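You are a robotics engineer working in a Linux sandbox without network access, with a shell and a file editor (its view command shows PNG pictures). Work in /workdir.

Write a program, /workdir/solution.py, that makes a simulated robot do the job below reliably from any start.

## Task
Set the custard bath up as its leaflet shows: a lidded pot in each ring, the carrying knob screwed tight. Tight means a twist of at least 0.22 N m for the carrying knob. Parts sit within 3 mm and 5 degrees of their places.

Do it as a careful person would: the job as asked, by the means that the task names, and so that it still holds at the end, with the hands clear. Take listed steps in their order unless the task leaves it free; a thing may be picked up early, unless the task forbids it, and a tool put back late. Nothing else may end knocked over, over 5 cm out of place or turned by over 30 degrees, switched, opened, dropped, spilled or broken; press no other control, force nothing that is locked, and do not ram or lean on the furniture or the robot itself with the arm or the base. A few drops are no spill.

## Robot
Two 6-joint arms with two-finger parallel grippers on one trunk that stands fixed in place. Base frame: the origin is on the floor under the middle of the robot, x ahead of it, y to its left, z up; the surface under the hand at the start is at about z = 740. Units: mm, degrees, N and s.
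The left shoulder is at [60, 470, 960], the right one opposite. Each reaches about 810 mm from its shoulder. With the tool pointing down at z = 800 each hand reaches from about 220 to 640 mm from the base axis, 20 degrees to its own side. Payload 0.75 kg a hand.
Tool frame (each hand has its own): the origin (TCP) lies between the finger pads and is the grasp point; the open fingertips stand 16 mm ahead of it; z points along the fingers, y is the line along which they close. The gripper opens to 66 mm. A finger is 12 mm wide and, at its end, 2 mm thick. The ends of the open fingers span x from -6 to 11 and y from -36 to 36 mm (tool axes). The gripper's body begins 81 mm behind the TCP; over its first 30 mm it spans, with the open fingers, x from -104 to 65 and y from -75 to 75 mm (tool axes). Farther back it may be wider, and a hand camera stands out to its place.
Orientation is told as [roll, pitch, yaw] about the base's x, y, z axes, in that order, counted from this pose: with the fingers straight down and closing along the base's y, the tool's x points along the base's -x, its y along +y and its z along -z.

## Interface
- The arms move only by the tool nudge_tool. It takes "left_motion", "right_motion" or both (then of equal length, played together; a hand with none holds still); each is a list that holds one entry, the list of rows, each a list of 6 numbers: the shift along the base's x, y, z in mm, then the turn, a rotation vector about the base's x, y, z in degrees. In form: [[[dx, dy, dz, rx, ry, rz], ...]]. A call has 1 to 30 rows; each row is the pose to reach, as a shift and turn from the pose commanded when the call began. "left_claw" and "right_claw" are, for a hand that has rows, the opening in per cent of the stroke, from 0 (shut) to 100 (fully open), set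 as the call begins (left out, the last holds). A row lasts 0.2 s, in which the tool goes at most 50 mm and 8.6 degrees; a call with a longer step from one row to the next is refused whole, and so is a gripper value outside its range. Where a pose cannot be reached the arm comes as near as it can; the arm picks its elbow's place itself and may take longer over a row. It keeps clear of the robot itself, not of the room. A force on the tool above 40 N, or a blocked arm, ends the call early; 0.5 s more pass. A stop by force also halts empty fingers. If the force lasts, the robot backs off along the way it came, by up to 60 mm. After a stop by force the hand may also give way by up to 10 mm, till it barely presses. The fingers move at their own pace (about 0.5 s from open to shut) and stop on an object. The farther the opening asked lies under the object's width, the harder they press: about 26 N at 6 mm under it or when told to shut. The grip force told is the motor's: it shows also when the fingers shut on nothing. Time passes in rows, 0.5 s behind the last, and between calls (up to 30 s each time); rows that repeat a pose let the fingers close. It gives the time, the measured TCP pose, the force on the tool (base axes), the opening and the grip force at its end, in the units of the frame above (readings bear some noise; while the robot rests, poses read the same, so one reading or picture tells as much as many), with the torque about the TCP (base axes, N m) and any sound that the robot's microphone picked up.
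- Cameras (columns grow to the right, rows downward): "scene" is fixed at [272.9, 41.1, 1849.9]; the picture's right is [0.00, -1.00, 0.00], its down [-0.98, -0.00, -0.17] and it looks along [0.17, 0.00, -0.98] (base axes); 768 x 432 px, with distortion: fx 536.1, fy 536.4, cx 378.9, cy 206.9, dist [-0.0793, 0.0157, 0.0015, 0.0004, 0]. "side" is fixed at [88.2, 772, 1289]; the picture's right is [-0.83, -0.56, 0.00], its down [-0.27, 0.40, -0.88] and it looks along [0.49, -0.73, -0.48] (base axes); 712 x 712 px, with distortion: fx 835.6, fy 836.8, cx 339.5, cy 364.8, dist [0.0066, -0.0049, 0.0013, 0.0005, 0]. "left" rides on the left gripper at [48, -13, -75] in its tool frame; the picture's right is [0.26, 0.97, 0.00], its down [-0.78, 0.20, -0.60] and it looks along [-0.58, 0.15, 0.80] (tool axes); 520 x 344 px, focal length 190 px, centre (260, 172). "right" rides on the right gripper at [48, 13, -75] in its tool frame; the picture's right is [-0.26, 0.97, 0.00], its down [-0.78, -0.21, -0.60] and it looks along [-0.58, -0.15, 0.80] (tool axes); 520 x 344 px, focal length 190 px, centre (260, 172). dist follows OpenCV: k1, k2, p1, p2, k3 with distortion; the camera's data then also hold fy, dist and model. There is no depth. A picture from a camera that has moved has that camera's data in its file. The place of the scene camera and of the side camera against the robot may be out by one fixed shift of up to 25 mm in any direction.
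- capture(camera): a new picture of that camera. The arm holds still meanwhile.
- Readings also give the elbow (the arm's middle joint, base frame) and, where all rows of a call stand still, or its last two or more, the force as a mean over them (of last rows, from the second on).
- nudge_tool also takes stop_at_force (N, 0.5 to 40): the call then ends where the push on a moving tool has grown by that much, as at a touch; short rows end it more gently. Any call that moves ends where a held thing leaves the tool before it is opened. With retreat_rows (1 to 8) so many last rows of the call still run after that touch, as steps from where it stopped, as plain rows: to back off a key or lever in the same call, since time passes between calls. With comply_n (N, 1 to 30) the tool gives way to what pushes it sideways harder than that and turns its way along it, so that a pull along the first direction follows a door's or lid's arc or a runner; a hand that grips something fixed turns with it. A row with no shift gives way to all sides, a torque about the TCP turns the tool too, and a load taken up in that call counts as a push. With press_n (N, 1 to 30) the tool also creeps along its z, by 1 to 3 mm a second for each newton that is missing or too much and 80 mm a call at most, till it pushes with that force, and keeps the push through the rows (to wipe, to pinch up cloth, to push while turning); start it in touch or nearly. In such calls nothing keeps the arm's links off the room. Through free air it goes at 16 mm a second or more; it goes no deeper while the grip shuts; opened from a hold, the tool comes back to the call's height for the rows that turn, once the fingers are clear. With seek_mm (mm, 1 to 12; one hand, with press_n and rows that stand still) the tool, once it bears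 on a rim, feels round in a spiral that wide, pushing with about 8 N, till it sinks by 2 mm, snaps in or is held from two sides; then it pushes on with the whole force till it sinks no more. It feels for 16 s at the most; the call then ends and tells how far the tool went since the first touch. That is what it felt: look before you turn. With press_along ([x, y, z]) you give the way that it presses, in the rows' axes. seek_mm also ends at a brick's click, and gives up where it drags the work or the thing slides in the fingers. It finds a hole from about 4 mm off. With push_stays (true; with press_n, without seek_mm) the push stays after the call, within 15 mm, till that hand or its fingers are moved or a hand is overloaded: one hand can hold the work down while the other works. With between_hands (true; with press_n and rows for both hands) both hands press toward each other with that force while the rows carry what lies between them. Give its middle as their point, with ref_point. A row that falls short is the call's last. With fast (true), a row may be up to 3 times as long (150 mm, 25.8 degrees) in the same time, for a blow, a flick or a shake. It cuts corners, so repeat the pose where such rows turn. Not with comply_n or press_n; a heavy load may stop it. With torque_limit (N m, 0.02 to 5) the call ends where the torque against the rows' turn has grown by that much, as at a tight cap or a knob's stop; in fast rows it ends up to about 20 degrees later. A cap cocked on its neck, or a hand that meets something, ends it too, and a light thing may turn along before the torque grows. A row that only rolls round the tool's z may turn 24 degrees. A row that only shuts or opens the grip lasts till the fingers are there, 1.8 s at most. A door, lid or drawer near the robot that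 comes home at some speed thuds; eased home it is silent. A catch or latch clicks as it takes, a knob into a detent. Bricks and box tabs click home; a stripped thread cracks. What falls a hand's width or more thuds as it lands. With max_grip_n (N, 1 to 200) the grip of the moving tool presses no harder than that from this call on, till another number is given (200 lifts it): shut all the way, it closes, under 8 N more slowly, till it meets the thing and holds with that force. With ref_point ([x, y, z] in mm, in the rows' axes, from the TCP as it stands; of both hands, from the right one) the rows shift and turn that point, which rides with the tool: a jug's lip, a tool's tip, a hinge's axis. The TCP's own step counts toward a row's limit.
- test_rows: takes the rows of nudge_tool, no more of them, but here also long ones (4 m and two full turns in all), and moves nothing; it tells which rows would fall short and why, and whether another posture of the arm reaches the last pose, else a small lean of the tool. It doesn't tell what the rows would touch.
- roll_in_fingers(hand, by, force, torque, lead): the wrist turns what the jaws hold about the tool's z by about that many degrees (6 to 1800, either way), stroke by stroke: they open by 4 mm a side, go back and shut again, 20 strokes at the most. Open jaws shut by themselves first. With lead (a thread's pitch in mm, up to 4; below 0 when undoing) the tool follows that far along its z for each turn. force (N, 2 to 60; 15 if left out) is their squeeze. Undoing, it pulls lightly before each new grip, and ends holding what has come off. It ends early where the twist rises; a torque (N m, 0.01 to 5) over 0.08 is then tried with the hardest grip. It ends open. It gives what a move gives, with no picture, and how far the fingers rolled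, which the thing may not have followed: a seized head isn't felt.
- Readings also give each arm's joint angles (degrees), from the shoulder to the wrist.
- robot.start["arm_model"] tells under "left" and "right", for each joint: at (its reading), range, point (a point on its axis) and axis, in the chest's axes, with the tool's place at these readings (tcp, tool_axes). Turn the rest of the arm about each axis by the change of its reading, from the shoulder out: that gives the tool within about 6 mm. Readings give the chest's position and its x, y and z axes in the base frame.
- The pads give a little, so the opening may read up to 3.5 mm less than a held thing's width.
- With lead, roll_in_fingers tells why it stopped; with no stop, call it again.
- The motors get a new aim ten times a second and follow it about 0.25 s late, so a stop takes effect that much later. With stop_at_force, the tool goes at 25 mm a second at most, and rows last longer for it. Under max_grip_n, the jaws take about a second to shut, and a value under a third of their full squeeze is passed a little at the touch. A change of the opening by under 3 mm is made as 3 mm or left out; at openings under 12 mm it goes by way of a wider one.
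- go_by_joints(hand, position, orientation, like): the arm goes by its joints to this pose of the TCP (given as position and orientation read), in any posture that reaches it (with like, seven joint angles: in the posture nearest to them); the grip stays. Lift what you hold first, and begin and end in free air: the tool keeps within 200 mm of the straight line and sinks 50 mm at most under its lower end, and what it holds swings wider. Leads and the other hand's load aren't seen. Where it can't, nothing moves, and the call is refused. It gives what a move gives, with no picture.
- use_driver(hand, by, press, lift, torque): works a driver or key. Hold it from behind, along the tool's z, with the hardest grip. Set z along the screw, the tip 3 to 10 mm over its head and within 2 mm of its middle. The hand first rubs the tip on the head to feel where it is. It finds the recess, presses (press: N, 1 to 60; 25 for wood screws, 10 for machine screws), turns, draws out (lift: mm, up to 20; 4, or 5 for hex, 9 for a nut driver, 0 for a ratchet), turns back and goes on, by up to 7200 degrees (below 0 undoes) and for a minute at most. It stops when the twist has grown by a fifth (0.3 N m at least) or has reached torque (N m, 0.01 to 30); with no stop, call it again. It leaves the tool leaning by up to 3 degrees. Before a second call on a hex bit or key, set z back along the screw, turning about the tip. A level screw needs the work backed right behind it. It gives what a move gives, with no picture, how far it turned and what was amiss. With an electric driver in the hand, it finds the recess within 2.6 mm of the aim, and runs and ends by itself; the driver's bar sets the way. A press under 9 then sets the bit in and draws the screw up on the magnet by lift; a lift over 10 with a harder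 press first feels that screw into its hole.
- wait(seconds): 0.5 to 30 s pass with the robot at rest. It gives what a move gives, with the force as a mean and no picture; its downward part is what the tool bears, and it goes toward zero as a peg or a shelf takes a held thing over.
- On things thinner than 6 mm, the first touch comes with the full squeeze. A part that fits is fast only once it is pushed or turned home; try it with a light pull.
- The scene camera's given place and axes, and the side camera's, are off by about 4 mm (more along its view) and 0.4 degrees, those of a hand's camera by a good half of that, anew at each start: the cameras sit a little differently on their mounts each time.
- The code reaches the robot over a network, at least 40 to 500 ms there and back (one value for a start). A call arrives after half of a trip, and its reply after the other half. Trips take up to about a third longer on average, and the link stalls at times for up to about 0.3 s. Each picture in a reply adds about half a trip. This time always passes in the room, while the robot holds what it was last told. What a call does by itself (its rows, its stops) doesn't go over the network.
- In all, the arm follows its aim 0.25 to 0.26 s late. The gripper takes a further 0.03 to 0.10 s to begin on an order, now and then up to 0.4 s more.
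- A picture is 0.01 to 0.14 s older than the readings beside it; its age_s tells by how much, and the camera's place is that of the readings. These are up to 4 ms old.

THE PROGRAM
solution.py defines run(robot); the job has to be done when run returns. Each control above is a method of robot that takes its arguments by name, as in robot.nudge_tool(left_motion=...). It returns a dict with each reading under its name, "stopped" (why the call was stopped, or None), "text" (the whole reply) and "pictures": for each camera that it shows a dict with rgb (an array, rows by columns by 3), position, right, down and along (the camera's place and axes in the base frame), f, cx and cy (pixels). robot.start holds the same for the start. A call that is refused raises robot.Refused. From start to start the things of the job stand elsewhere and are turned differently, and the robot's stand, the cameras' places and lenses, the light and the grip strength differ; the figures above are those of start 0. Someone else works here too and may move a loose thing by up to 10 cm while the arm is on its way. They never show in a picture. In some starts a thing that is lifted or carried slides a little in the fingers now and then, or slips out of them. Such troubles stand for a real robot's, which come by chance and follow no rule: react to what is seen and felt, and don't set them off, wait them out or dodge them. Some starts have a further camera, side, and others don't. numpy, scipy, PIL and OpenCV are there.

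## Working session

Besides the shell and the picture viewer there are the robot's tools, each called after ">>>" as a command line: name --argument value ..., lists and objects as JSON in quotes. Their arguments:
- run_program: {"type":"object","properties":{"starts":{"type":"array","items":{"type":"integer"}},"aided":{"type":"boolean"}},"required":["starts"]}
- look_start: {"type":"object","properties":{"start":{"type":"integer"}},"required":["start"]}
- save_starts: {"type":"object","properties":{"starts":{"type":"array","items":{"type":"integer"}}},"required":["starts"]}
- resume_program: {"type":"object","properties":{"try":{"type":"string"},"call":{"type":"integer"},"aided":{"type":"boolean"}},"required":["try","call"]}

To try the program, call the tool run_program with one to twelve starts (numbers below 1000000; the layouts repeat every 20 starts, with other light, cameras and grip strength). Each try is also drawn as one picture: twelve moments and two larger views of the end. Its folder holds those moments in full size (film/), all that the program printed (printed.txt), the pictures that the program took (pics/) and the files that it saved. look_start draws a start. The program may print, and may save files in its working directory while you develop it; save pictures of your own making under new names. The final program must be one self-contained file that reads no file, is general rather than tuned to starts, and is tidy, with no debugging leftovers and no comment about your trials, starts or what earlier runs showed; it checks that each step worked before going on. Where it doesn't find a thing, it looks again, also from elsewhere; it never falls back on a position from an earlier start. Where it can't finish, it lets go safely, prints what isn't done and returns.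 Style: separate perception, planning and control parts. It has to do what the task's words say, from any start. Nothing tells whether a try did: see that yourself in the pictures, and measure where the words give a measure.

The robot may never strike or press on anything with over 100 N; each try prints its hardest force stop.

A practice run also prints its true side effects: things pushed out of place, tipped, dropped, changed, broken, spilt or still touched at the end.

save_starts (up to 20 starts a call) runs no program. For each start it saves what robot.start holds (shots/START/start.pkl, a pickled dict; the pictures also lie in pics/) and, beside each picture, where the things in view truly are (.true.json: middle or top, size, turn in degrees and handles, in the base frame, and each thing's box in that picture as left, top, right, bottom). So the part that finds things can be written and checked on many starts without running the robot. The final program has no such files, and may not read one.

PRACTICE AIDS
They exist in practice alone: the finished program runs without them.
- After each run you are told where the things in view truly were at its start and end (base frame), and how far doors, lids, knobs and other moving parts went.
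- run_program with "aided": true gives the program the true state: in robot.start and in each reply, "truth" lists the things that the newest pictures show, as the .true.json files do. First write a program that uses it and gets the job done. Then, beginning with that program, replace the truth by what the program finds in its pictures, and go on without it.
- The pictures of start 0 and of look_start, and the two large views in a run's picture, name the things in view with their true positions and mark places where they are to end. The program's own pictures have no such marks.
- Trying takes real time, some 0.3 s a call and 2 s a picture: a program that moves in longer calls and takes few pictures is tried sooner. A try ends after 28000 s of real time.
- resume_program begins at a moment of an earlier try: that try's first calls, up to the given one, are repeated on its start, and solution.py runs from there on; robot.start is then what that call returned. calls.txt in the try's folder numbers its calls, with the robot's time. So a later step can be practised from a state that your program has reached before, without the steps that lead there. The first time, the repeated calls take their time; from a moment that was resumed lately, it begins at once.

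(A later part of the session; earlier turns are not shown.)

```bash
cd /workdir && cat src/30_estimate.py src/35_eyes.py
```

```text
# How far an arm's readings may be from the truth: joint offsets, bending under the arm's weight, the hand's
# seat on the wrist, the shoulder's place, and a rest that changes as the arm moves.
JOINT_OFFSETS, BENDING, HAND_SEAT, ARM_SEAT, REST = (slice(6 * i, 6 * i + 6) for i in range(5))
ARM_DOUBT = np.r_[np.array([.6, .6, .6, 2, 2, 2]) * DEG, np.array([0, .3, .5, 1, 1, 0]) * DEG,
                  [1.5] * 3, [1 * DEG] * 3, [3] * 3, [.3 * DEG] * 3, [.7] * 3, [.15 * DEG] * 3]


def doubt(sideways, height, tilt, yaw):
    """Standard deviations of a pose; the angles are given in degrees."""
    return np.array([sideways, sideways, height, tilt * DEG, tilt * DEG, yaw * DEG])


FIT_NOISE = np.diag(doubt(.15, .2, .25, .25) ** 2)
FIT_RESERVE = .04       # the share of a variance that no single fit takes away, since it may have mistaken a line


class Part:
    """One thing of the job. Its anchor is a pose in the base frame, or in the frame of the hand that holds it."""

    def __init__(self, kind, slots):
        self.kind, self.slots = kind, slots
        self.anchor, self.hand = Pose(), None
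        self.lost = True        # where it is isn't known
        self.fallen = False     # it is lost and may be lying any way up
        self.fitted = False     # it is in its place in the bath


class Estimate:
    """A Kalman filter over the errors of both arms' readings and the poses of all parts."""

    def __init__(self):
        self.mean, self.covariance = np.zeros(0), np.zeros((0, 0))
        self.arm_slots = {hand: self._extend(ARM_DOUBT) for hand in HANDS}
        self.joints, self.openings, self.mounts = {}, {}, {}
        self.parts = [Part(kind, self._extend(np.zeros(6))) for kind, count in STOCK.items() for _ in range(count)]
        self.scene_camera = Part(None, self._extend(doubt(14, 14, 0, .5)))

    def _extend(self, deviations):
        slots = np.arange(len(deviations)) + len(self.mean)
        self.mean = np.pad(self.mean, (0, len(slots)))
        self.covariance = np.pad(self.covariance, (0, len(slots)))
        self.covariance[slots, slots] = deviations ** 2
        return slots

    # -- the arms

    def note_reading(self, hand, joints, opening):
        if hand in self.joints:
            step = tool_at(hand, self.joints[hand]).step_to(tool_at(hand, joints))
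            kept = np.exp(-norm(step[:3]) / 200 - norm(step[3:]) / (50 * DEG))
            slots = self.arm_slots[hand][REST]
            self.mean[slots] *= kept
            self.covariance[slots] *= kept
            self.covariance[:, slots] *= kept
            self.covariance[slots, slots] += (1 - kept ** 2) * ARM_DOUBT[REST] ** 2
        self.joints[hand], self.openings[hand] = joints, opening

    def note_load(self, hand, share=1.):
        """The load on a hand has changed, and so has the way the arm bends."""
        slots = self.arm_slots[hand][REST]
        self.covariance[slots, slots] += (share * ARM_DOUBT[REST]) ** 2

    def tool(self, hand, joints=None):
        """Where the tool truly is at these joint readings, or at the latest."""
        joints = self.joints[hand] if joints is None else joints
        errors = self.mean[self.arm_slots[hand]]
        pose = tool_at(hand, joints + errors[JOINT_OFFSETS] + errors[BENDING] * weight_torques(hand, joints))
        seat = Pose(SHOULDER[hand]).moved(errors[ARM_SEAT]) @ Pose(-SHOULDER[hand])
        return (seat @ pose @ Pose().moved(errors[HAND_SEAT])).moved(errors[REST])

    def joints_to_reach(self, hand, goal):
        """The joint readings at which the tool truly is at `goal`."""
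        joints = joints_for(hand, goal)
        for _ in range(3):
            joints = joints_for(hand, tool_at(hand, joints).moved(self.tool(hand, joints).step_to(goal)))
        return joints

    def riding(self, hand, point):
        """How the step of a point that rides with the tool follows from the unknowns."""
        tool, joints = self.tool(hand), self.joints[hand]
        by_joint = arm_jacobian(hand, joints)
        rows = np.zeros((6, len(self.mean)))
        rows[:, self.arm_slots[hand]] = carry_step(np.eye(3), point - tool.p) @ np.c_[
            by_joint, by_joint * weight_torques(hand, joints), carry_step(tool.R, np.zeros(3)),
            carry_step(np.eye(3), tool.p - SHOULDER[hand]), np.eye(6)]
        return rows

    def camera(self, hand):
        return self.tool(hand) @ self.mounts[hand]

    # -- the parts

    @property
    def known(self):
        return [part for part in self.parts if not part.lost]

    @property
    def bath(self):
        return [part for part in self.parts if part.fitted or part.kind is PAN]

    def first(self, kind):
        return next(part for part in self.parts if part.kind is kind)

    def following(self, base, point):
        """How the step of a point that is fixed to a standing part follows from the unknowns."""
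        rows = np.zeros((6, len(self.mean)))
        rows[:, base.slots] = carry_step(np.eye(3), point - self.pose(base).p)
        return rows

    def put(self, part, pose, deviations, follows=None, hand=None):
        """Starts a part's estimate afresh at a pose in the base frame.

        `follows` tells how that pose's error depends on the other unknowns. From now on the part rides with `hand`.
        """
        frame = self.tool(hand).inverse if hand else Pose()
        part.anchor, part.hand, part.lost, part.fallen = frame @ pose, hand, False, False
        self.mean[part.slots] = 0
        self.covariance[part.slots] = self.covariance[:, part.slots] = 0
        if follows is not None:
            self.covariance[part.slots] = follows @ self.covariance
            self.covariance[:, part.slots] = self.covariance @ follows.T
        self.loosen([part], deviations)

    def note_fall(self, part):
        self.put(part, self.pose(part), np.zeros(6))
        part.lost, part.fallen, part.fitted = True, True, False

    def shift(self, parts, shift):
        for part in parts:
            part.anchor = part.anchor.shifted(shift)

    def loosen(self, parts, deviations, pivot=None):
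        """The parts may have moved together by so much, in the axes of `pivot` and about its origin."""
        pivot = pivot or Pose(self.pose(parts[0]).p)
        root = np.zeros((len(self.mean), 6))
        for part in parts:
            frame = self.tool(part.hand).R.T if part.hand else np.eye(3)
            root[part.slots] = carry_step(frame @ pivot.R, frame @ (self.pose(part).p - pivot.p)) * deviations
        self.covariance += root @ root.T

    def grip(self, part):
        """The pose of a held part in the tool's frame."""
        return part.anchor.moved(self.mean[part.slots])

    def pose(self, part):
        return self.tool(part.hand) @ self.grip(part) if part.hand else self.grip(part)

    # -- pictures from the hands

    def _seen_from(self, hand, part):
        """A part's pose in the frame of a hand's camera, and how its step follows from the unknowns."""
        camera, pose = self.camera(hand), self.pose(part)
        rows = -self.riding(hand, pose.p)
        rows[:, part.slots] = np.eye(6)
        if part.hand:
            rows += self.riding(part.hand, pose.p)
            rows[:, part.slots] = carry_step(self.tool(part.hand).R, np.zeros(3))
        return camera.inverse @ pose, carry_step(camera.R.T, np.zeros(3)) @ rows

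    def bodies(self, camera, but=()):
        return [(part.kind.mesh, camera.inverse @ self.pose(part)) for part in self.known if part not in but]

    def _fit(self, hand, picture, part):
        """The best fit of a part from several starting poses along its doubtful turns; None if out of sight."""
        expected, rows = self._seen_from(hand, part)
        if expected.p[2] < 20 or norm(expected.p) > 220 + 2 * part.kind.radius:
            return None
        covariance = rows @ self.covariance @ rows.T + np.diag(doubt(.3, .3, .2, .2) ** 2)
        visible_turns, starts = expected.R[:, :3 if part.kind.period else 2], [expected]
        variances, axes = np.linalg.eigh(visible_turns.T @ covariance[3:, 3:] @ visible_turns)
        angle = (3 if part.kind in (PAN, HOLDER) else 6) * DEG
        for variance, axis in zip(variances, axes.T):
            stride = covariance[:, 3:] @ visible_turns @ axis / variance * angle
            count = min(int(2 * np.sqrt(variance) / angle), 4)
            starts += [expected.moved(stride * k) for k in range(-count, count + 1) if k]
        others = self.bodies(self.camera(hand), [part])
        least_share = .15 if part.hand or part in self.bath else .4
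        for mesh in [part.kind.mesh] + [POST_END] * (part.kind is PAN and self.first(TRIVET).hand == hand):
            fits = [fit_mesh(picture, mesh, start, covariance, others, least_share) for start in starts]
            if any(fits):
                return max(filter(None, fits), key=lambda fit: fit.merit)
        return None

    def _absorb(self, hand, part, fit):
        before = self.mean
        for _ in range(3):
            expected, rows = self._seen_from(hand, part)
            shared = self.covariance @ rows.T
            gain = shared @ np.linalg.inv(np.eye(6) + fit.weight @ ((1 + FIT_RESERVE) * rows @ shared + FIT_NOISE))
            wanted = expected.step_to(fit.pose) + rows @ (self.mean - before)
            self.mean = before + gain @ (fit.pull + fit.weight @ wanted)
        self.covariance -= gain @ fit.weight @ shared.T
        self.covariance = (self.covariance + self.covariance.T) / 2

    def cover_fingers(self, hand, picture):
        for piece, side in itertools.product(FINGER_PIECES, (1, -1)):
            picture.cover(self.mounts[hand].inverse(finger_points(piece, side, self.openings[hand])))

    def observe(self, hand, picture, parts):
        """Corrects the estimate by a picture from a hand.

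        Gives for each of the parts that is in sight whether it was found about where it was expected.
        """
        found = {}
        waiting = sorted(parts, key=lambda part: -part.kind.radius / norm(self._seen_from(hand, part)[0].p))
        for least_support in (.7, .55):
            for part in waiting:
                fit = self._fit(hand, picture, part)
                if fit is not None:
                    found[part] = fit.support > least_support and fit.surprise < 5
                    if found[part]:
                        self._absorb(hand, part, fit)
            waiting = [part for part in waiting if not found.get(part)]
        return found

    def seek(self, hand, picture, parts, deviations, pivot=None):
        """Looks farther afield for parts that may have moved together. Gives whether they were found."""
        before = self.mean.copy(), self.covariance.copy()
        self.loosen(parts, deviations, pivot)
        if mostly_found(parts, self.observe(hand, picture, parts)):
            return True
        self.mean, self.covariance = before
        return False


def mostly_found(parts, found):
    return sum(part.kind.radius * (1 if found[part] else -1) for part in parts if part in found) > 0
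TABLE_MIDDLE, TABLE_HALF, TABLE_BACK = np.array([460., 0., 0.]), (270, 560), 730
LEAST_SCORE = {PAN: .48, TRIVET: .58, LID: .57, SLEEVE: .55, POT: .56, KNOB: .65, HOLDER: .3}
LEAST_CLOSE_SCORE = .62
# How far a held part may slide and turn in the fingers: between any two pictures, and now and then.
GRIP_CREEP = np.r_[.5, .1, .5, np.array([.5, 1.2, .4]) * DEG]
GRIP_SLIDE = np.r_[3, .3, 3, np.array([3, 12, 2]) * DEG]


class Eyes:
    """Takes the pictures and keeps the estimate true to them."""

    def __init__(self, robot, estimate):
        self.robot, self.estimate = robot, estimate
        self.overview, self.last_shown = None, {}

    def _picture(self, camera):
        return Picture(self.robot.capture(camera=camera)['pictures'][camera])

    def _hand_picture(self, hand):
        picture = self._picture(hand)
        self.estimate.cover_fingers(hand, picture)
        return picture

    def calibrate(self, hand):
        """Finds how a hand's camera sits, from the fingers in its picture."""
        picture = self._picture(hand)
        mount = tool_at(hand, self.estimate.joints[hand]).inverse @ picture.given_pose
        fit = fit_fingers(picture, mount, self.estimate.openings[hand])
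        self.estimate.mounts[hand] = fit.pose.inverse
        return fit.support > .8

    # -- parts that are about where they are expected

    def look(self, hand, *groups):
        """Takes a picture from a hand. Gives for each group of parts, which move as one, whether it is seen."""
        estimate, picture = self.estimate, self._hand_picture(hand)
        pinch = estimate.tool(hand) @ Pose(PAD)
        for part in estimate.parts:
            if part.hand == hand:
                estimate.loosen([part], GRIP_CREEP, pinch)
        found = estimate.observe(hand, picture, estimate.known)

        def seen(group):
            if mostly_found(group, found):
                return True
            if group[0].hand:
                return estimate.seek(hand, picture, group, GRIP_SLIDE, pinch)
            return estimate.seek(hand, picture, group, doubt(5, 0, 0, 4))

        return [seen(group) for group in groups]

    def view_scene(self):
        """Checks by a picture from above that the loose parts are where they were, and looks for those that aren't."""
        estimate, picture = self.estimate, self._picture('scene')
        estimate.scene_camera.anchor = picture.given_pose
        self.overview = Searcher(picture, estimate.pose(estimate.scene_camera))
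        for part in [part for part in estimate.known if self._stands_free(part) and not self._overview_shows(part)]:
            part.lost = True
        self._search(self.overview, TABLE_MIDDLE, TABLE_HALF, partial(estimate.following, estimate.scene_camera))
        self.last_shown.update({part: self.overview for part in estimate.known})

    def _has_room(self, kind, place, but=()):
        return all(norm((place - self.estimate.pose(other).p)[:2]) > .7 * (kind.radius + other.kind.radius)
                   for other in self.estimate.known if other not in but and not other.fitted)

    def _stands_free(self, part):
        pose = self.estimate.pose(part)
        return pose.tilt < SLIGHT_TILT and not part.fitted and self._has_room(part.kind, pose.p, [part])

    def _overview_shows(self, part):
        turns = np.arange(-44, 45, 4) * DEG if part.kind is PAN else [0]
        pose = self.estimate.pose(part).upright()
        sighting = self.overview.best_near(part.kind, pose, 22, turns)
        return sighting.score > LEAST_SCORE[part.kind] and abs(wrap(sighting.pose.yaw - pose.yaw)) < 14 * DEG

    # -- lost parts that stand upright

    def search_below(self, hand):
        camera = self.estimate.camera(hand)
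        ray = camera.R @ (0, -.45, 1)
        middle = (camera.p + ray * (BOARD_Z - camera.p[2]) / ray[2]) * (1, 1, 0)
        view = Searcher(self._hand_picture(hand), camera)
        self._search(view, middle, (170, 170), partial(self.estimate.riding, hand))

    def _search(self, view, middle, half_size, follows):
        """Looks for the lost parts. `follows` tells how a point's error depends on that of the camera."""
        for kind in STOCK:
            lost = [part for part in self.estimate.parts if part.kind is kind and part.lost and not part.fallen]
            level = TABLE_Z if kind is PAN else BOARD_Z
            for sighting in view.find(kind, middle + UP * level, half_size) if lost else []:
                place = sighting.pose.p
                if lost and sighting.score > LEAST_SCORE[kind] and place[0] < TABLE_BACK and self._has_room(kind, place):
                    rows, ray = follows(place), place - view.camera.p
                    rows[:3] -= np.outer(ray / ray[2], rows[2])
                    rows[3:5] = 0
                    self._place(lost.pop(), sighting.pose, rows)

    def _place(self, part, pose, follows):
        estimate = self.estimate
        if part.kind is not PAN:
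            height = 5 if part in self.last_shown else 1.2
            estimate.put(part, pose, doubt(4, height, .3, {HOLDER: 5, KNOB: 13}.get(part.kind, 0)), follows)
            return
        before = estimate.pose(part)
        pose = Pose(pose.p, turn_z(before.yaw + wrap(pose.yaw - before.yaw, PAN.period)))
        estimate.put(part, pose, doubt(4, .3, .1, 4), follows)
        for rider in estimate.bath[1:]:
            moved = pose @ before.inverse @ estimate.pose(rider)
            estimate.put(rider, moved, doubt(1, .5, .3, 1), estimate.following(part, moved.p))

    # -- parts that have fallen

    def leads(self, part):
        """Places that are worth a close look for a fallen part, as the picture from above suggests them."""
        kind, middle = part.kind, TABLE_MIDDLE + UP * BOARD_Z
        twins = [self.estimate.pose(other).p for other in self.estimate.known if other.kind is kind]
        places = [sighting.pose(kind.mesh.middle) for sighting in self.overview.find(kind, middle, TABLE_HALF)
                  if sighting.score > .9 * LEAST_SCORE[kind] and sighting.pose.p[0] < TABLE_BACK
                  and all(norm(sighting.pose.p - twin) > kind.radius for twin in twins)][:1]
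        if part in self.last_shown:
            novelties = list(self.overview.novelties(self.last_shown[part], kind, middle, TABLE_HALF)[:2])
            places = places + novelties if kind in (TRIVET, HOLDER) else novelties + places
            places.append(np.r_[self.estimate.pose(part).p[:2], BOARD_Z])
        return places

    def close_view(self, hand):
        picture = self._hand_picture(hand)
        self.estimate.observe(hand, picture, self.estimate.known)
        return Searcher(picture, self.estimate.camera(hand), on_bare_wood=False)

    def make_out(self, part, hand, views, lead, levels):
        """Finds how a fallen part lies on one of these levels, from a hand's close views of a lead."""
        kind, estimate, ray = part.kind, self.estimate, lead - self.overview.camera.p
        twins = [estimate.pose(other)(kind.mesh.middle) for other in estimate.known if other.kind is kind]

        def on_the_ray(pose):
            return pose.shifted((lead + ray * (pose(kind.mesh.middle)[2] - lead[2]) / ray[2]) * (1, 1, 0))

        def best_new(sightings, count):
            return [sighting for sighting in best_first(sightings)
                    if all(norm(sighting.pose(kind.mesh.middle) - twin) > kind.radius for twin in twins)][:count]

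        poses = [on_the_ray(kind.mesh.resting(axes).shifted(UP * z)) for axes in attitudes(kind) for z in levels]
        rough = [sighting for view in views
                 for sighting in best_new([view.best_near(kind, pose, 30 + kind.radius / 2, slack=3) for pose in poses], 9)]
        for best in best_new([settle(kind, sighting.pose, views, estimate.bodies) for sighting in rough], 1):
            if best.score > LEAST_CLOSE_SCORE:
                estimate.put(part, best.pose, doubt(1.5, 2, 3, 3), estimate.riding(hand, best.pose.p))
```

```bash
cd /workdir && cat src/40_planning.py src/50_control.py
```

```text
# ======================================================================================================
# Planning: grips, postures and paths
# ======================================================================================================

LONGEST_REACH = 584.                # from shoulder to wrist; nearer to full stretch the force reading runs wild
CLEAR_Z = 905.                      # a tool this high is above everything
HOVER = 18.                         # how high a part arrives above its first touch
RELEASE_GAP = 14.                   # by how much the fingers open to let go
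ROLL_PAD = np.array([0., 0., 6.])   # where the pads cross the axis of the wrist's roll
LENS = np.array([48., 13., -75.])
CAMERA_AXES = np.array([(-.26, .97, 0), (-.78, -.21, -.6), (-.58, -.15, .8)])
# The right hand's gripper body, bracket and camera in its tool frame; the left hand is its mirror image.
BODY_POINTS = np.array(
    [(x, y, z) for x in (-27, 0, 24) for y in range(-75, 76, 15) for z in (-81, -111)]
    + [(x, y, z) for x, z in ((-104, -96), (-85, -103), (-60, -112), (-120, -130)) for y in (-24, 0, 24)]
    + [LENS + (x, y, z) @ CAMERA_AXES for x in (-9, 0, 9) for y in (-9, 9) for z in (1, -17)], float)
FINGER_OUTLINE = np.array([np.add(tip, np.subtract(root, tip) * share) for share in np.linspace(0, 1, 8)
                           for tip, root in (((8.4, 1, 16), (26, 6, -51)), ((8.4, 2, 16), (22, 25, -43)),
                                             ((-1.7, 1, 16), (-27, 7, -58)), ((-1.7, 2, 16), (-22, 25, -43)))])


class Trouble(Exception):
    """A step didn't work out."""


class Unseen(Trouble):
    def __init__(self, part):
        super().__init__(f'the {part.kind.name} is not where it should be')
        self.part = part


def rest_joints(hand):
    return joints_for(hand, Pose(SHOULDER[hand] + (200, 0, -10), FINGERS_DOWN))


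def body_outline(hand):
    return BODY_POINTS * (1, -SIDE[hand], 1)


def sight_line(hand):
    return np.linspace(PAD, LENS * (1, -SIDE[hand], 1), 7)


def finger_outline(opening):
    return np.concatenate([finger_points(FINGER_OUTLINE, side, opening) for side in (1, -1)])


def foot_outline(kind):
    return np.array([heading(a) * r for r in np.linspace(kind.radius, 0, int(kind.radius / 15) + 2)
                     for a in np.linspace(0, 2 * np.pi, int(r / 2) + 2)])


def approach_opening(kind):
    return min(kind.grip_width + 22, FULL_OPENING)


def tubes_round(kind, pose):
    """The room that a part takes, as upright tubes (x, y, top, inner radius, outer radius)."""
    if pose.tilt < 2 * SLIGHT_TILT:
        return [np.r_[pose((x, y, top)), inner, outer] for x, y, inner, outer, top in kind.columns]
    corners, middle = pose(kind.mesh.corners), pose(kind.mesh.middle)[:2]
    return [np.r_[middle, corners[:, 2].max(), 0, norm(corners[:, :2] - middle).max()]]


class Obstacles:
    """The room that some parts take."""

    def __init__(self, kinds_and_poses):
        self.tubes = np.array([tube for pair in kinds_and_poses for tube in tubes_round(*pair)]).reshape(-1, 5)

    @classmethod
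    def of(cls, estimate, but=()):
        return cls([(part.kind, estimate.pose(part)) for part in estimate.known if part not in but])

    def _offsets(self, points):
        """For each point and tube: how far beside it and how far above it the point lies."""
        away = norm(points[:, None, :2] - self.tubes[:, :2])
        return np.maximum(away - self.tubes[:, 4], self.tubes[:, 3] - away), points[:, 2:] - self.tubes[:, 2]

    def gap(self, points):
        return np.maximum(*self._offsets(points)).min(initial=100)

    def lift_needed(self, points, beside, above):
        aside, height = self._offsets(points)
        return np.where(aside < beside, above - height, -np.inf).max(initial=-np.inf)


def room_gap(points):
    """How far points stay from the table, the robot's own stand and the leaflet at the back."""
    x, _, z = points.T
    return np.min([z - TABLE_Z, np.maximum(x - 180, z - 835), 705 + .4 * (z - TABLE_Z) - x])


def posture_cost(hand, tool):
    joints, reach = joints_for(hand, tool), norm(wrist_vector(hand, tool))
    margin = np.minimum(joints - JOINT_LOW, JOINT_HIGH - joints).min()
    if reach > LONGEST_REACH or margin < 10 * DEG or joints[4] < 18 * DEG:
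        return np.inf
    return ((max(reach - 545, 0) / 30) ** 2 + (max(25 * DEG - margin, 0) / (15 * DEG)) ** 2
            + (max(35 * DEG - joints[4], 0) / (15 * DEG)) ** 2 + (joints[3] / (70 * DEG)) ** 2 + .02 * joints[5] ** 2)


def crowding_cost(gap):
    return np.inf if gap < 2 else (max(16 - gap, 0) / 7) ** 2


def cheapest(choices, complaint):
    """Of choices that each begin with their cost, the rest of the best."""
    cost, *rest = min(choices, key=lambda choice: choice[0], default=[np.inf])
    if cost == np.inf:
        raise Trouble(complaint)
    return rest if len(rest) > 1 else rest[0]


@dataclass(frozen=True)
class Hold:
    """A part in a hand; `grip` is the part's pose in the tool frame."""
    hand: str
    kind: Kind
    grip: Pose

    @classmethod
    def leaning(cls, hand, kind, lean, camera_ahead, pad=PAD):
        """The hold in which the fingers lean towards the part's x and `pad` lies on the part's axis."""
        axes = tool_axes(0, lean, camera_ahead)
        return cls(hand, kind, Pose(UP * kind.grip_height - axes @ pad, axes).inverse)

    def tool(self, stance, yaw):
        """The tool's pose when the part has this stance and is turned by `yaw` about its own z."""
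        return stance @ Pose(R=turn_z(yaw)) @ self.grip.inverse

    def cost(self, tool, obstacles, rise, opening):
        """How awkward it is to hold the part with the tool there, and to take it up and down by `rise`."""
        slant = abs(tool.R[2, 1])
        if slant > .4 or posture_cost(self.hand, tool) == np.inf:
            return np.inf
        cost = (posture_cost(self.hand, tool) + posture_cost(self.hand, tool.shifted(UP * rise))) / 2 + 20 * slant ** 2
        pose, body, fingers = tool @ self.grip, tool(body_outline(self.hand)), tool(finger_outline(opening))
        if fingers[:, 2].min() < pose(self.kind.mesh.corners)[:, 2].min() + 1:
            return np.inf
        if self.kind in (POT, LID):
            cost += (max(25 - obstacles.gap(tool(sight_line(self.hand)[3:])), 0) / 12) ** 2
        itself = Obstacles([(self.kind, pose)])
        return (cost + crowding_cost(min(obstacles.gap(body), itself.gap(body), room_gap(body)))
                + crowding_cost(obstacles.gap(fingers + UP * 6)))

    def best_yaw(self, pose, obstacles, rise, opening):
        """The least cost for a part at a pose, and its yaw; any yaw will do unless the part is square."""
        yaws = pose.yaw + np.arange(4) * np.pi / 2 if self.kind is HOLDER else np.arange(0, 360, 10) * DEG
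        return min((self.cost(self.tool(pose.stance(), yaw), obstacles, rise, opening), yaw) for yaw in yaws)

    def taking(self, pose, obstacles):
        lift = max(obstacles.lift_needed(pose(foot_outline(self.kind)), 0, 18), 50)
        return self.best_yaw(pose, obstacles, lift, approach_opening(self.kind))

    def setting(self, pose, obstacles, rise):
        return self.best_yaw(pose, obstacles, rise, self.kind.grip_width + RELEASE_GAP)


def leaning_holds(kind, leans):
    return [(Hold.leaning(hand, kind, lean * DEG, ahead), lean, ahead)
            for hand in HANDS for lean in leans for ahead in (False, True) if lean or not ahead]


def seating_holds(kind):
    """The holds in which a part can be seated, each with a cost. A lean lets the camera look through a bore."""
    if kind is KNOB:
        return [(rolling_hold(hand), 0) for hand in HANDS]
    best_lean, best_side = (20, True) if kind in (TRIVET, SLEEVE) else (0, False)
    weight = 8 if kind is TRIVET else 1
    return [(hold, weight * ((lean - best_lean) ** 2 / 400 + .5 * (side != best_side)))
            for hold, lean, side in leaning_holds(kind, range(0, 46, 5))]


def rolling_hold(hand):
    """The hold in which the wrist's roll turns the knob about its own axis."""
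    return Hold.leaning(hand, KNOB, 0, False, ROLL_PAD)


def seating_choices(kind, start, end, rise, obstacles):
    """Cost, hold and yaw of each way to take a part at `start` so that it can be let down by `rise` to `end`."""
    choices = []
    for hold, cost in seating_holds(kind):
        taking, yaw = hold.taking(start, obstacles)
        if taking < np.inf:
            choices.append((cost + taking + hold.setting(end, obstacles, rise)[0], hold, yaw))
    return [choice for choice in choices if choice[0] < np.inf]


def resting_spots(kind, near, obstacles, roughness):
    """For each hand, some bare places within its easy reach at which a part can be put aside."""
    spots = {}
    for hand in HANDS:
        choices = []
        for x, y in itertools.product(range(280, 581, 30), range(80, 471, 30)):
            place = np.array([x, SIDE[hand] * y, TABLE_Z])
            reach, room = norm((place - SHOULDER[hand])[:2]), obstacles.gap(place[None]) - kind.radius
            if 290 < reach < 530 and room > 12:
                choices.append((20 * roughness(place, kind.radius + 25) + ((reach - 410) / 100) ** 2
                                + (max(70 - room, 0) / 25) ** 2 + norm(place - near) / 200, place))
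        spots[hand] = [place for _, place in sorted(choices, key=lambda choice: choice[0])[:3]]
    return spots


def landings(hold, spots, obstacles):
    """Cost and tool pose of ways to put a held part down on the table: upright if possible, else on its side."""
    axis, choices = hold.grip.R[:, 2], []
    side = {KNOB: 65, LID: 45}.get(hold.kind, 45 if hold.kind is LID_BY_ITS_RIM else 90)
    for tilt in (0, 10, -10, 20, -20, side, -side):
        lean = wrap(np.arctan2(-axis[0], -axis[2]) + tilt * DEG)
        for azimuth in np.arange(0, 360, 20) * DEG if abs(lean) < 76 * DEG else []:
            resting = hold.kind.mesh.resting(tool_axes(azimuth, lean) @ hold.grip.R)
            for rank, spot in enumerate(spots[hold.hand]):
                tool = resting.shifted(spot) @ hold.grip.inverse
                along_arm = resting.R[:, 2] @ unit((spot - SHOULDER[hold.hand]) * (1, 1, 0))
                cost = hold.cost(tool, obstacles, 40, hold.kind.grip_width + RELEASE_GAP)
                choices.append((cost + abs(tilt) / 3 + 5 * along_arm ** 2 + rank, tool))
        if any(cost < 3 for cost, _ in choices):
            break
    return choices


def choose_regrasp(kind, pose, spots, obstacles):
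    """The hold and yaw in which to take a part so as to put it aside."""
    choices = []
    for grasped in [kind] + [LID_BY_ITS_RIM] * (kind is LID):
        leans = {LID: range(0, 71, 10), LID_BY_ITS_RIM: range(60, 181, 10)}.get(grasped, range(0, 181, 10))
        for hold, lean, _ in leaning_holds(grasped, [lean for lean in leans if abs(lean - pose.tilt / DEG) < 70]):
            taking, yaw = hold.taking(pose, obstacles)
            if taking < np.inf:
                landing = min((cost for cost, _ in landings(hold, spots, obstacles)), default=np.inf)
                choices.append((taking + landing + lean / 40, hold, yaw))
    return cheapest(choices, f'no hand can take the {kind.name} where it is')


def viewing_tools(hands, place, distance, obstacles):
    """A hand and two poses of its tool, from which its camera sees a place from different sides."""
    choices = []
    for hand, lean, azimuth in itertools.product(hands, range(-50, 31, 10), range(0, 360, 15)):
        axes = tool_axes(azimuth * DEG, lean * DEG)
        tool = Pose(place - axes @ (30 - distance / 4, 0, distance), axes)
        points = tool(np.r_[body_outline(hand), finger_outline(FULL_OPENING)])
        ray = unit(place - tool(LENS))
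        choices.append((posture_cost(hand, tool) + crowding_cost(min(obstacles.gap(points) - 15, room_gap(points)))
                        + (norm(ray[:2]) / .5) ** 4, hand, tool, ray))
    hand, first, first_ray = cheapest(choices, 'no hand gets a view')
    return hand, [first, cheapest([(cost + (max(.7 - norm(ray - first_ray), 0) / .15) ** 2, tool)
                                   for cost, other, tool, ray in choices if other == hand], '')]


def sliding_cost(hold, yaw, start, end, opening, obstacles):
    """The cost of a hold in which the pan slides; the obstacles include its contents, and count at the start."""
    return (hold.cost(hold.tool(Pose(start), yaw), obstacles, 50, opening)
            + hold.cost(hold.tool(Pose(end), yaw), Obstacles([]), 50, opening))


def choose_rim_grip(start, end, obstacles):
    """The hold and yaw in which to pinch the pan's near wall, so that a finger draws it from `start` to `end`."""
    way = unit(end - start)
    inward = way * np.sign(way[0])
    choices = []
    for hand, lean, ahead, quarter in itertools.product(HANDS, range(0, 51, 5), (False, True), (1, -1)):
        yaw = bearing(inward) + quarter * np.pi / 2
        side = tool_axes(yaw, 0, ahead)[:, 1] @ inward
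        hold = Hold.leaning(hand, PAN, lean * DEG, ahead, PAD + (0, side * WALL_RADIUS, 0))
        cost = sliding_cost(hold, yaw, start, end, approach_opening(PAN), obstacles)
        choices.append((cost + (lean / 30) ** 2, hold, yaw))
    return cheapest(choices, 'no hand can draw the pan near')


def choose_push(start, end, obstacles):
    """The hold and yaw in which both open fingers lie against the pan's wall and push it from `start` to `end`."""
    yaw, choices = bearing(end - start), []
    for hand, lean in itertools.product(HANDS, np.arange(5, 31, 5) * DEG):
        hold = Hold.leaning(hand, PAN, lean, True, PAD + PAN.radius * tool_axes(0, lean, True)[0])
        choices.append((sliding_cost(hold, yaw, start - 12 * heading(yaw), end, FULL_OPENING, obstacles), hold, yaw))
    return cheapest(choices, 'no hand can push the pan')


def headroom(hand, tool):
    """How far a tool can go straight up."""
    wrist = wrist_vector(hand, tool)
    return max(np.sqrt(max((LONGEST_REACH + 6) ** 2 - norm(wrist[:2]) ** 2, 0)) - wrist[2], 0)


def raised(hand, joints, z):
    """The posture with the shoulder turned back until the tool is at least that high."""
    joints = joints.copy()
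    while tool_at(hand, joints).p[2] < z:
        joints[1] -= .25 * DEG
    return joints


def travel_postures(hand, start, end, obstacles):
    """Postures by which an empty hand gets from one posture to another, over everything on the table."""
    points = np.r_[body_outline(hand), finger_outline(FULL_OPENING), finger_outline(25)]
    for z in range(860, 1060, 20):
        first, last = raised(hand, start, z), raised(hand, end, z)
        swept = np.concatenate([tool_at(hand, first + (last - first) * s)(points) for s in np.linspace(0, 1, 25)])
        if obstacles.gap(swept) > 24 and room_gap(swept) > 10:
            break
    return [first, last, end]


def search_postures(hand):
    """Postures from which a hand's camera sees its half of the table."""
    return [joints_for(hand, Pose(SHOULDER[hand] + reach * heading(-SIDE[hand] * angle * DEG) - 10 * UP,
                                  tool_axes(-SIDE[hand] * angle * DEG, 20 * DEG)))
            for reach, angle in ((380, 10), (540, 10), (540, 40), (380, 45))]


def is_smooth(hand, tools):
    """Whether an arm can pass through these poses without stretching out, flipping its wrist or meeting a limit."""
    joints = np.array([joints_for(hand, tool) for tool in tools])
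    return (abs(np.diff(joints, axis=0)).max() < 30 * DEG and (abs(joints) < JOINT_HIGH[5] - 4 * DEG).all()
            and (joints < JOINT_HIGH).all() and max(norm(wrist_vector(hand, t)) for t in tools) < LONGEST_REACH + 8)


def carry_path(hold, start, end, obstacles):
    """The poses by which a tool that holds a part gets from one pose to another, no higher than it has to go."""
    body = body_outline(hold.hand)
    points = np.r_[hold.grip(np.r_[foot_outline(hold.kind), hold.kind.mesh.corners[::3]]),
                   body, finger_outline(hold.kind.grip_width)]
    way = (end.p - start.p) * (1, 1, 0)
    aside = np.cross(UP, unit(way))
    least_spin = wrap(bearing(end.R[:, 1]) - bearing(start.R[:, 1]))
    pitch = turn_of(turn_z(-least_spin) @ end.R @ start.R.T)
    choices = []
    for extra, bow, late in itertools.product((0, 1, -1), (0, 50, -50, 100, -100), (1, 3)):
        spin = least_spin + extra * 2 * np.pi
        count = max((norm(way) + late * abs(bow)) / 14, max(abs(spin), late * norm(pitch)) / (6 * DEG))
        stations = [Pose(start.p + way * s + aside * bow * np.sin(np.pi * s ** late),
                         turn_z(spin * s) @ turn(pitch * s ** late) @ start.R) for s in np.linspace(0, 1, int(count) + 3)]
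        margins = [8 + min(norm((pose.p - start.p)[:2]), norm((pose.p - end.p)[:2]), 48) / 6 for pose in stations]
        needs = np.array([max(obstacles.lift_needed(pose(points), margin, 15), BOARD_Z + 14 - pose(points)[:, 2].min())
                          for pose, margin in zip(stations, margins)])
        needs[0], needs[-1] = max(needs[0], 0), max(needs[-1], end.p[2] - start.p[2])
        lifts = np.minimum(np.maximum.accumulate(needs), np.maximum.accumulate(needs[::-1])[::-1])
        apart = abs(np.subtract.outer(np.arange(len(lifts)), np.arange(len(lifts))))
        lifts = (lifts - 12 * np.maximum(apart - 1, 0)).max(1)
        tools = [pose.shifted(UP * lift) for pose, lift in zip(stations, lifts)]
        if is_smooth(hold.hand, tools) and all(room_gap(tool(body)) > 0 for tool in tools):
            choices.append((lifts.max() + lifts.mean() + len(tools), tools))
    return gentle_rows([start] + cheapest(choices, f'there is no way to carry the {hold.kind.name}') + [end])


def gentle_rows(corners):
    """Poses along a path, one a row, in steps that are short at both ends."""
    poses = [pose for a, b in zip(corners, corners[1:]) for pose in poses_between(a, b, 1, .35 * DEG)]
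    rows, done = [], 0
    while done < len(poses):
        done += min(4 + done // 2, 2 + (len(poses) - done) // 3, 18)
        rows.append(poses[min(done, len(poses)) - 1])
    return rows


def pan_lane_gap(pan_pose, spot, obstacles):
    """How near the pan comes to anything as it slides to a spot."""
    outline = np.array([(x, y, 0) + heading(a) * outer for x, y, _, outer, _ in PAN.columns
                        for a in np.linspace(0, 2 * np.pi, 40)])
    stations = poses_between(pan_pose, Pose(spot, pan_pose.R), 15, 1)
    return obstacles.gap(np.concatenate([pose(outline) for pose in stations]))


def work_spot(pan_pose, obstacles):
    """A place between the arms, where both reach all of the pan, that it can be slid to."""
    spots = [np.array([342., y, TABLE_Z]) for y in range(-60, 41, 10)]
    return min(spots, key=lambda spot: abs(spot[1] + 15) + 6 * max(20 - pan_lane_gap(pan_pose, spot, obstacles), 0))
# ======================================================================================================
# Control: moving the soft arms to where they should truly be
# ======================================================================================================

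READ_SIGNS = {'left': np.array([-1, 1, 1, -1, 1, -1]), 'right': np.ones(6)}
LONGEST_ROW, WIDEST_ROW, WIDEST_ROLL = 49., 8.4 * DEG, 23.5 * DEG
# How far each joint stays behind its aim: by friction, and for each unit of the arm's weight by sag and more friction.
FRICTION = np.array([.11, .39, .22, .09, .15, .17]) * DEG
LOAD_SAG = np.array([0, -.59, -.55, -.35, -.4, 0]) * DEG
LOAD_FRICTION = np.array([0, .26, .18, .1, .3, 0]) * DEG


def reading_of(reply, hand):
    axes = Rotation.from_euler('xyz', reply[hand + '_orientation'], degrees=True).as_matrix() @ FINGERS_DOWN
    return Pose(reply[hand + '_position'], axes)


class Rig:
    """The link to the robot. Every reply passes through here and keeps the estimate up to date."""

    def __init__(self, robot, estimate):
        self.robot, self.estimate = robot, estimate
        self._note(robot.start)

    def _note(self, reply):
        self.readings = reply
        for hand in HANDS:
            self.estimate.note_reading(hand, joints_for(hand, reading_of(reply, hand)), reply[hand + '_gripper_width'])

    def call(self, name, **arguments):
        self._note(getattr(self.robot, name)(**arguments))
        return self.readings


class Arm:
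    """One arm. A joint sags under the arm's weight and stops short by its friction, so each aim leads by both."""

    def __init__(self, rig, hand):
        self.rig, self.estimate, self.hand = rig, rig.estimate, hand
        self.aim = reading_of(rig.readings, hand)
        self.friction, self.sag = FRICTION.copy(), np.zeros(6)
        self.grasped = None     # the kind of part that the fingers last shut on

    @property
    def joints(self):
        return self.estimate.joints[self.hand]

    @property
    def tool(self):
        return self.estimate.tool(self.hand)

    @property
    def opening(self):
        return self.estimate.openings[self.hand]

    @property
    def twist(self):
        """The torque, in N m, that resists a roll about the tool's z."""
        return -self.tool.R[:, 2] @ self.rig.readings[self.hand + '_ft_torque']

    def _lead(self, joints, sense=0):
        """The aim at which the joints come to these readings, if they arrive in this sense."""
        load = weight_torques(self.hand, joints)
        lead = self.sag + LOAD_SAG * load + sense * (self.friction + LOAD_FRICTION * abs(load))
        return np.clip(joints + lead, JOINT_LOW, JOINT_HIGH)

    def start_at(self, joints):
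        """Goes to a posture by an absolute order, after which the robot's own aim is known."""
        self.aim = tool_at(self.hand, joints)
        angles = Rotation.from_matrix(self.aim.R @ FINGERS_DOWN).as_euler('xyz', degrees=True)
        self.rig.call('go_by_joints', hand=self.hand, position=self.aim.p.tolist(), orientation=angles.tolist(),
                      like=np.insert(joints * READ_SIGNS[self.hand] / DEG, 2, 0).tolist())

    def send(self, aims, opening=None, **options):
        """Runs through the aims; gives why the robot stopped early, or None."""
        rows = []
        for start, end in zip([self.aim] + aims, aims):
            only_rolls = norm(end.p - start.p) + norm(end.R[:, 2] - start.R[:, 2]) < 1e-6
            rows += poses_between(start, end, LONGEST_ROW, WIDEST_ROLL if only_rolls else WIDEST_ROW)
        if opening is not None:
            options[self.hand + '_claw'] = float(np.clip(100 * opening / FULL_OPENING, 0, 100))
        for first in range(0, len(rows), 20):
            batch = rows[first:first + 20]
            motion = [(self.aim.step_to(pose) / np.repeat([1, DEG], 3)).tolist() for pose in batch]
            reply = self.rig.call('nudge_tool', **{self.hand + '_motion': [motion]}, **options)
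            self.aim = batch[-1]
            if reply['stopped'] or 'out of reach' in reply['text']:
                self.start_at(self._lead(self.joints))
                return reply['stopped'] or 'out of reach'
        return None

    def follow(self, path, free=True, **options):
        """Moves through a path of joint readings and ends with slack joints, which then don't creep.

        A move through free air also improves the figures for sag and friction.
        """
        start, aims, sense = self.joints, [], np.zeros(6)
        for before, joints in zip([start] + path, path):
            sense = np.clip(sense + (joints - before) / (.05 * DEG), -1, 1)
            aims.append(self._lead(joints, sense))
        aims += [aims[-1], self._lead(path[-1])]
        stopped = self.send([tool_at(self.hand, joints) for joints in aims], **options)
        if free and not stopped:
            short = np.clip(path[-1] - self.joints, -.5 * DEG, .5 * DEG)
            self.sag += .12 * short
            self.friction = np.maximum(self.friction + .07 * short * sense, 0)
        return stopped

    def through(self, poses, **options):
        """Moves the tool through true poses, one a row."""
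        return self.follow([self.estimate.joints_to_reach(self.hand, pose) for pose in poses], **options)

    def line(self, goal, pace=12., **options):
        """Moves the tool straight to a true pose, by `pace` mm a row."""
        return self.through(poses_between(self.tool, goal, pace, 5 * DEG), **options)

    def swing(self, joints, pace=30.):
        """Turns all joints evenly to new readings."""
        count = int(np.max(abs(joints - self.joints) * JOINT_LEVERS) / pace) + 2
        return self.follow([self.joints + (joints - self.joints) * share for share in eased(count)])

    def haul(self, goal, strain):
        """Moves a load that drags. `strain` is how far the joints lag under it; gives the new lag."""
        path = [self.estimate.joints_to_reach(self.hand, pose) + strain
                for pose in poses_between(self.tool, goal, 6, 5 * DEG)]
        self.follow(path, free=False)
        return np.clip(path[-1] - self.joints, -12 * DEG, 12 * DEG)

    def roll(self, angle, pace, **options):
        """Turns the wrist's last joint alone, by `pace` a row."""
        count = int(abs(angle) / pace) + 1
        return self.send([self.aim @ Pose(R=turn_z(angle * (i + 1) / count)) for i in range(count)], **options)

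    def slacken(self):
        """Stops pressing on whatever the tool touches."""
        self.send([tool_at(self.hand, self._lead(self.joints))] * 2)

    def set_fingers(self, opening):
        self.send([self.aim] * 4, opening)
```

```bash
cd /workdir && cat src/55_handling.py 
```

```text
@dataclass
class Seat:
    """Where a part belongs: at an offset from another part.

    It has to go down by `depth` from its first touch. It sits right within `play` in height and `slack` sideways.
    """
    base: Part
    offset: np.ndarray
    depth: float
    slack: float
    play: float = 2.5

    def pose(self, estimate):
        return estimate.pose(self.base).upright() @ Pose(self.offset)


class Handler:
    """Takes, carries and sets down parts under the eyes' guidance."""

    def __init__(self, rig, eyes):
        self.eyes, self.estimate = eyes, rig.estimate
        self.arms = {hand: Arm(rig, hand) for hand in HANDS}

    # -- empty hands

    def rise(self, arm, height):
        height = min(height, headroom(arm.hand, tool_at(arm.hand, arm.joints)))
        if height > 3:
            arm.line(arm.tool.shifted(UP * height), 8 if height < 40 else 16)

    def _swing_over(self, arm, joints):
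        self.rise(arm, CLEAR_Z - arm.tool.p[2])
        for posture in travel_postures(arm.hand, arm.joints, joints, Obstacles.of(self.estimate)):
            if abs(posture - arm.joints).max() > 1.5 * DEG and arm.swing(posture):
                raise Trouble(f'the {arm.hand} arm was stopped on its way')

    def park(self, but=None):
        for hand, arm in self.arms.items():
            if arm is not but and abs(arm.joints - rest_joints(hand)).max() > 10 * DEG:
                self._swing_over(arm, rest_joints(hand))

    def travel(self, arm, joints):
        self.park(but=arm)
        self._swing_over(arm, joints)

    def hover_over(self, arm, goal, height):
        """Takes an empty hand to a place above a tool pose."""
        lifted = goal.shifted(UP * min(height, headroom(arm.hand, goal) - 20))
        self.travel(arm, raised(arm.hand, self.estimate.joints_to_reach(arm.hand, lifted), goal.p[2] + height))

    def viewpoints(self, place, distance, hands=HANDS):
        """Takes an open hand to one view of a place after the other, and yields that hand at each."""
        hand, tools = viewing_tools(hands, place, distance, Obstacles.of(self.estimate))
        arm = self.arms[hand]
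        for tool in tools:
            self.travel(arm, self.estimate.joints_to_reach(hand, tool))
            if arm.opening < FULL_OPENING - 4:
                arm.set_fingers(FULL_OPENING)
            yield hand

    def expect(self, arm, *groups):
        """Looks from a hand and insists on seeing each group of parts."""
        for group, seen in zip(groups, self.eyes.look(arm.hand, *groups)):
            if not seen:
                raise Unseen(group[0])

    def reach(self, arm, goal, name):
        """Goes the last way to a tool pose, which nothing should be in."""
        arm.line(goal, 7)
        if 1.6 < norm(arm.tool(PAD) - goal(PAD)) < 5:
            arm.line(goal)
        if norm(arm.tool(PAD) - goal(PAD)) > 4:
            raise Trouble(f'something stops the fingers at the {name}')

    def approach(self, part, hold, yaw, opening, stand_off=0.):
        """Brings the open fingers into a hold on a resting part, or that far short of it."""
        kind, estimate, arm = hold.kind, self.estimate, self.arms[hold.hand]
        group = estimate.bath if kind is PAN else [part]
        estimate.loosen(group, doubt(3, 0, 0, 2))
        first, (*_, radius, top), middle = estimate.pose(part), kind.columns[0], UP * kind.grip_height
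        clear = top - kind.grip_height + radius * np.sin(first.stance().tilt) + 8
        in_part = first.inverse @ hold.tool(first.stance(), yaw)

        def goal(height):
            pose = estimate.pose(part)
            if first.tilt > SLIGHT_TILT:
                tool = pose @ in_part
            else:
                tool = hold.tool(Pose(pose(middle) - middle), yaw + (kind is HOLDER) * wrap(pose.yaw - first.yaw))
            upward = unit(UP - tool.R[:, 1] * tool.R[2, 1])
            return tool.shifted(upward * min(height, headroom(arm.hand, tool)) - stand_off * heading(yaw))

        self.hover_over(arm, goal(0), clear + 60)
        self.eyes.look(arm.hand, group)
        arm.line(goal(clear + 35), opening=opening)
        self.expect(arm, group)
        arm.line(goal(clear + 6))
        self.expect(arm, group)
        self.reach(arm, goal(0), kind.name)
        return arm

    def pinch(self, arm, kind):
        arm.set_fingers(0)
        if abs(arm.opening - kind.grip_width) > 4:
            arm.set_fingers(approach_opening(kind))
            raise Trouble(f'the fingers missed the {kind.name}')
        arm.grasped = kind

    # -- hands that hold a part

    def grasp(self, arm, part, kind):
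        self.pinch(arm, kind)
        pose, across = self.estimate.pose(part), arm.tool.R[:, 1]
        centred = pose.shifted(across * (across @ (arm.tool.p - pose(UP * kind.grip_height))))
        self.estimate.put(part, centred, doubt(1, 1, 1.5, 4 if kind is KNOB else 1.5), hand=arm.hand)

    def holds(self, arm, part):
        """Whether the part is still between the fingers. If not, it counts as fallen."""
        if part.hand and arm.opening < arm.grasped.grip_width - 10:
            self.estimate.note_fall(part)
        return not part.lost

    def _hold(self, arm, part):
        if not self.holds(arm, part):
            raise Trouble(f'the {part.kind.name} slipped out of the fingers')
        return Hold(arm.hand, arm.grasped, self.estimate.grip(part))

    def _check_hold(self, arm, part, *others):
        self._hold(arm, part)
        self.expect(arm, [part], *others)
        return self._hold(arm, part)

    def take(self, part, hold, yaw):
        arm = self.approach(part, hold, yaw, approach_opening(hold.kind))
        self.grasp(arm, part, hold.kind)
        self.rise(arm, 16)
        self.estimate.note_load(arm.hand, 2)
        self._check_hold(arm, part)
        return arm

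    def _carry(self, arm, part, tool):
        for _ in range(3):
            if not arm.through(carry_path(self._hold(arm, part), arm.tool, tool, Obstacles.of(self.estimate, [part]))):
                return
        raise Trouble(f'the {arm.hand} arm was stopped as it carried the {part.kind.name}')

    def bring(self, arm, part, seat):
        """Carries a held part to just above its seat."""
        hold, pose, rise = self._hold(arm, part), seat.pose(self.estimate), seat.depth + HOVER
        yaw = cheapest([hold.setting(pose, Obstacles.of(self.estimate, [part]), rise)],
                       f'the {part.kind.name} cannot be seated as it is held')
        self._carry(arm, part, hold.tool(Pose(pose.p + UP * rise), yaw))

    def _tool_over(self, arm, part, seat, yaw, height):
        """The tool pose in which a held part is at a height over its seat."""
        pose = seat.pose(self.estimate)
        if part.kind is HOLDER:
            yaw += wrap(pose.yaw - yaw, HOLDER.period)
        return self._hold(arm, part).tool(Pose(pose.p + UP * height), yaw)

    def offset(self, part, seat):
        return self.estimate.pose(part).p - seat.pose(self.estimate).p

    def _line_up(self, arm, part, seat, yaw):
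        """Looks and corrects until the held part hangs straight, just above its seat."""
        self._check_hold(arm, part)
        for _ in range(3):
            arm.line(self._tool_over(arm, part, seat, yaw, seat.depth + 5), 6)
            self._check_hold(arm, part, self.estimate.bath)
            if norm(self.offset(part, seat)[:2]) < 1.8 and self.estimate.pose(part).tilt < 2 * DEG:
                return

    def _sink(self, arm, part, seat, yaw):
        """Lets a held part down in short stretches, so that it never presses hard. Gives whether it got home.

        A soft arm that is held up slides outward and the way it leans, so the aim keeps a little to the other side.
        """
        height = seat.depth + 2
        outward = unit((arm.tool.p - SHOULDER[arm.hand]) * (1, 1, 0))
        back = -.4 * outward - 2 * arm.tool.R[:, 2] * (1, 1, 0)
        while height > 0:
            height -= 9 if height > seat.depth - 30 else 17
            height = height if height > 3 else -2
            arm.line(self._tool_over(arm, part, seat, yaw, height).shifted(back), 5, free=False)
            if self.offset(part, seat)[2] > height + 4.5:
                return False
        return True

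    def lower(self, arm, part, seat):
        """Lets a held part down into its seat; where it catches or lands off centre, lifts it and tries again."""
        estimate, yaw = self.estimate, self.estimate.pose(part).yaw
        for tries in range(5):
            self._line_up(arm, part, seat, yaw)
            home = self._sink(arm, part, seat, yaw)
            self._hold(arm, part)
            estimate.note_load(arm.hand)
            estimate.loosen(estimate.bath, doubt(1.5, 0, 0, 1 if home else 3.5))
            estimate.loosen([part], GRIP_SLIDE * (.15 if home else .5), arm.tool @ Pose(PAD))
            self.eyes.look(arm.hand, [part], estimate.bath)
            offset = self.offset(part, seat)
            if home and abs(offset[2]) < seat.play and norm(offset[:2]) < seat.slack * (.75 + .1 * tries):
                return
            self.rise(arm, seat.depth + 14 - offset[2])
            self._hold(arm, part)
            estimate.loosen([part], GRIP_SLIDE * .5, arm.tool @ Pose(PAD))
        raise Trouble(f'the {part.kind.name} does not go down into its place')

    def release(self, arm, part):
        arm.slacken()
        pose = self.estimate.pose(part)
        pose = pose.upright() if pose.tilt < SLIGHT_TILT else pose
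        arm.set_fingers(arm.grasped.grip_width + RELEASE_GAP)
        self.estimate.put(part, pose, doubt(1.2, 1.5, 1.5, 3), self.estimate.riding(arm.hand, pose.p))
        self.estimate.note_load(arm.hand, 2)

    def leave(self, arm, part):
        """Lets go of a part and draws back. Unless it is then seen where it was left, it counts as fallen."""
        self.release(arm, part)
        for _ in range(2):
            self.rise(arm, 30)
            if self.eyes.look(arm.hand, [part], self.estimate.bath)[0]:
                return
            self.estimate.loosen([part], doubt(2, 4, 6, 0))
        self.estimate.note_fall(part)

    def resting_spots(self, part):
        obstacles = Obstacles.of(self.estimate, [part])
        return resting_spots(part.kind, self.estimate.pose(part).p, obstacles, self.eyes.overview.roughness)

    def put_aside(self, arm, part):
        """Puts a held part down in a bare place, on the table or on a board, whichever it meets there."""
        choices = landings(self._hold(arm, part), self.resting_spots(part), Obstacles.of(self.estimate, [part]))
        tool = cheapest(choices, f'there is no place to put the {part.kind.name} down')
        self._carry(arm, part, tool.shifted(UP * 24))
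        for height in (BOARD_Z - TABLE_Z - 4, -3):
            arm.line(tool.shifted(UP * height), 5, free=False)
            if arm.tool.p[2] > tool.p[2] + height + 2.2:
                break
        self._hold(arm, part)
        leaning = self.estimate.pose(part).tilt > SLIGHT_TILT
        self.leave(arm, part)
        if leaning:
            self.estimate.note_fall(part)

    # -- the pan

    def slide_pan(self, arm, spot):
        """Slides the pan, which the fingers are on, to a spot."""
        estimate, pan = self.estimate, self.estimate.first(PAN)
        first, strain = arm.tool, np.zeros(6)
        ahead = unit(spot - estimate.pose(pan).p)
        for _ in range(14):
            way = (spot - estimate.pose(pan).p) * (1, 1, 0)
            if way @ ahead < 8:
                return
            before, stride = arm.tool(PAD), unit(way) * min(norm(way), 50)
            strain = arm.haul(first.shifted((before - first(PAD)) * (1, 1, 0) + stride), strain)
            estimate.shift(estimate.bath, (arm.tool(PAD) - before) * (1, 1, 0))
            estimate.loosen(estimate.bath, doubt(3, 0, 0, 4), Pose(arm.tool(PAD)))
            estimate.note_load(arm.hand, 2)
            self.expect(arm, estimate.bath)
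        raise Trouble('the pan does not slide')

    def leave_pan(self, arm):
        self.estimate.note_load(arm.hand, 3)
        self.estimate.loosen(self.estimate.bath, doubt(2, 0, 0, 2))
        self.rise(arm, 80)
        self.expect(arm, self.estimate.bath)
```

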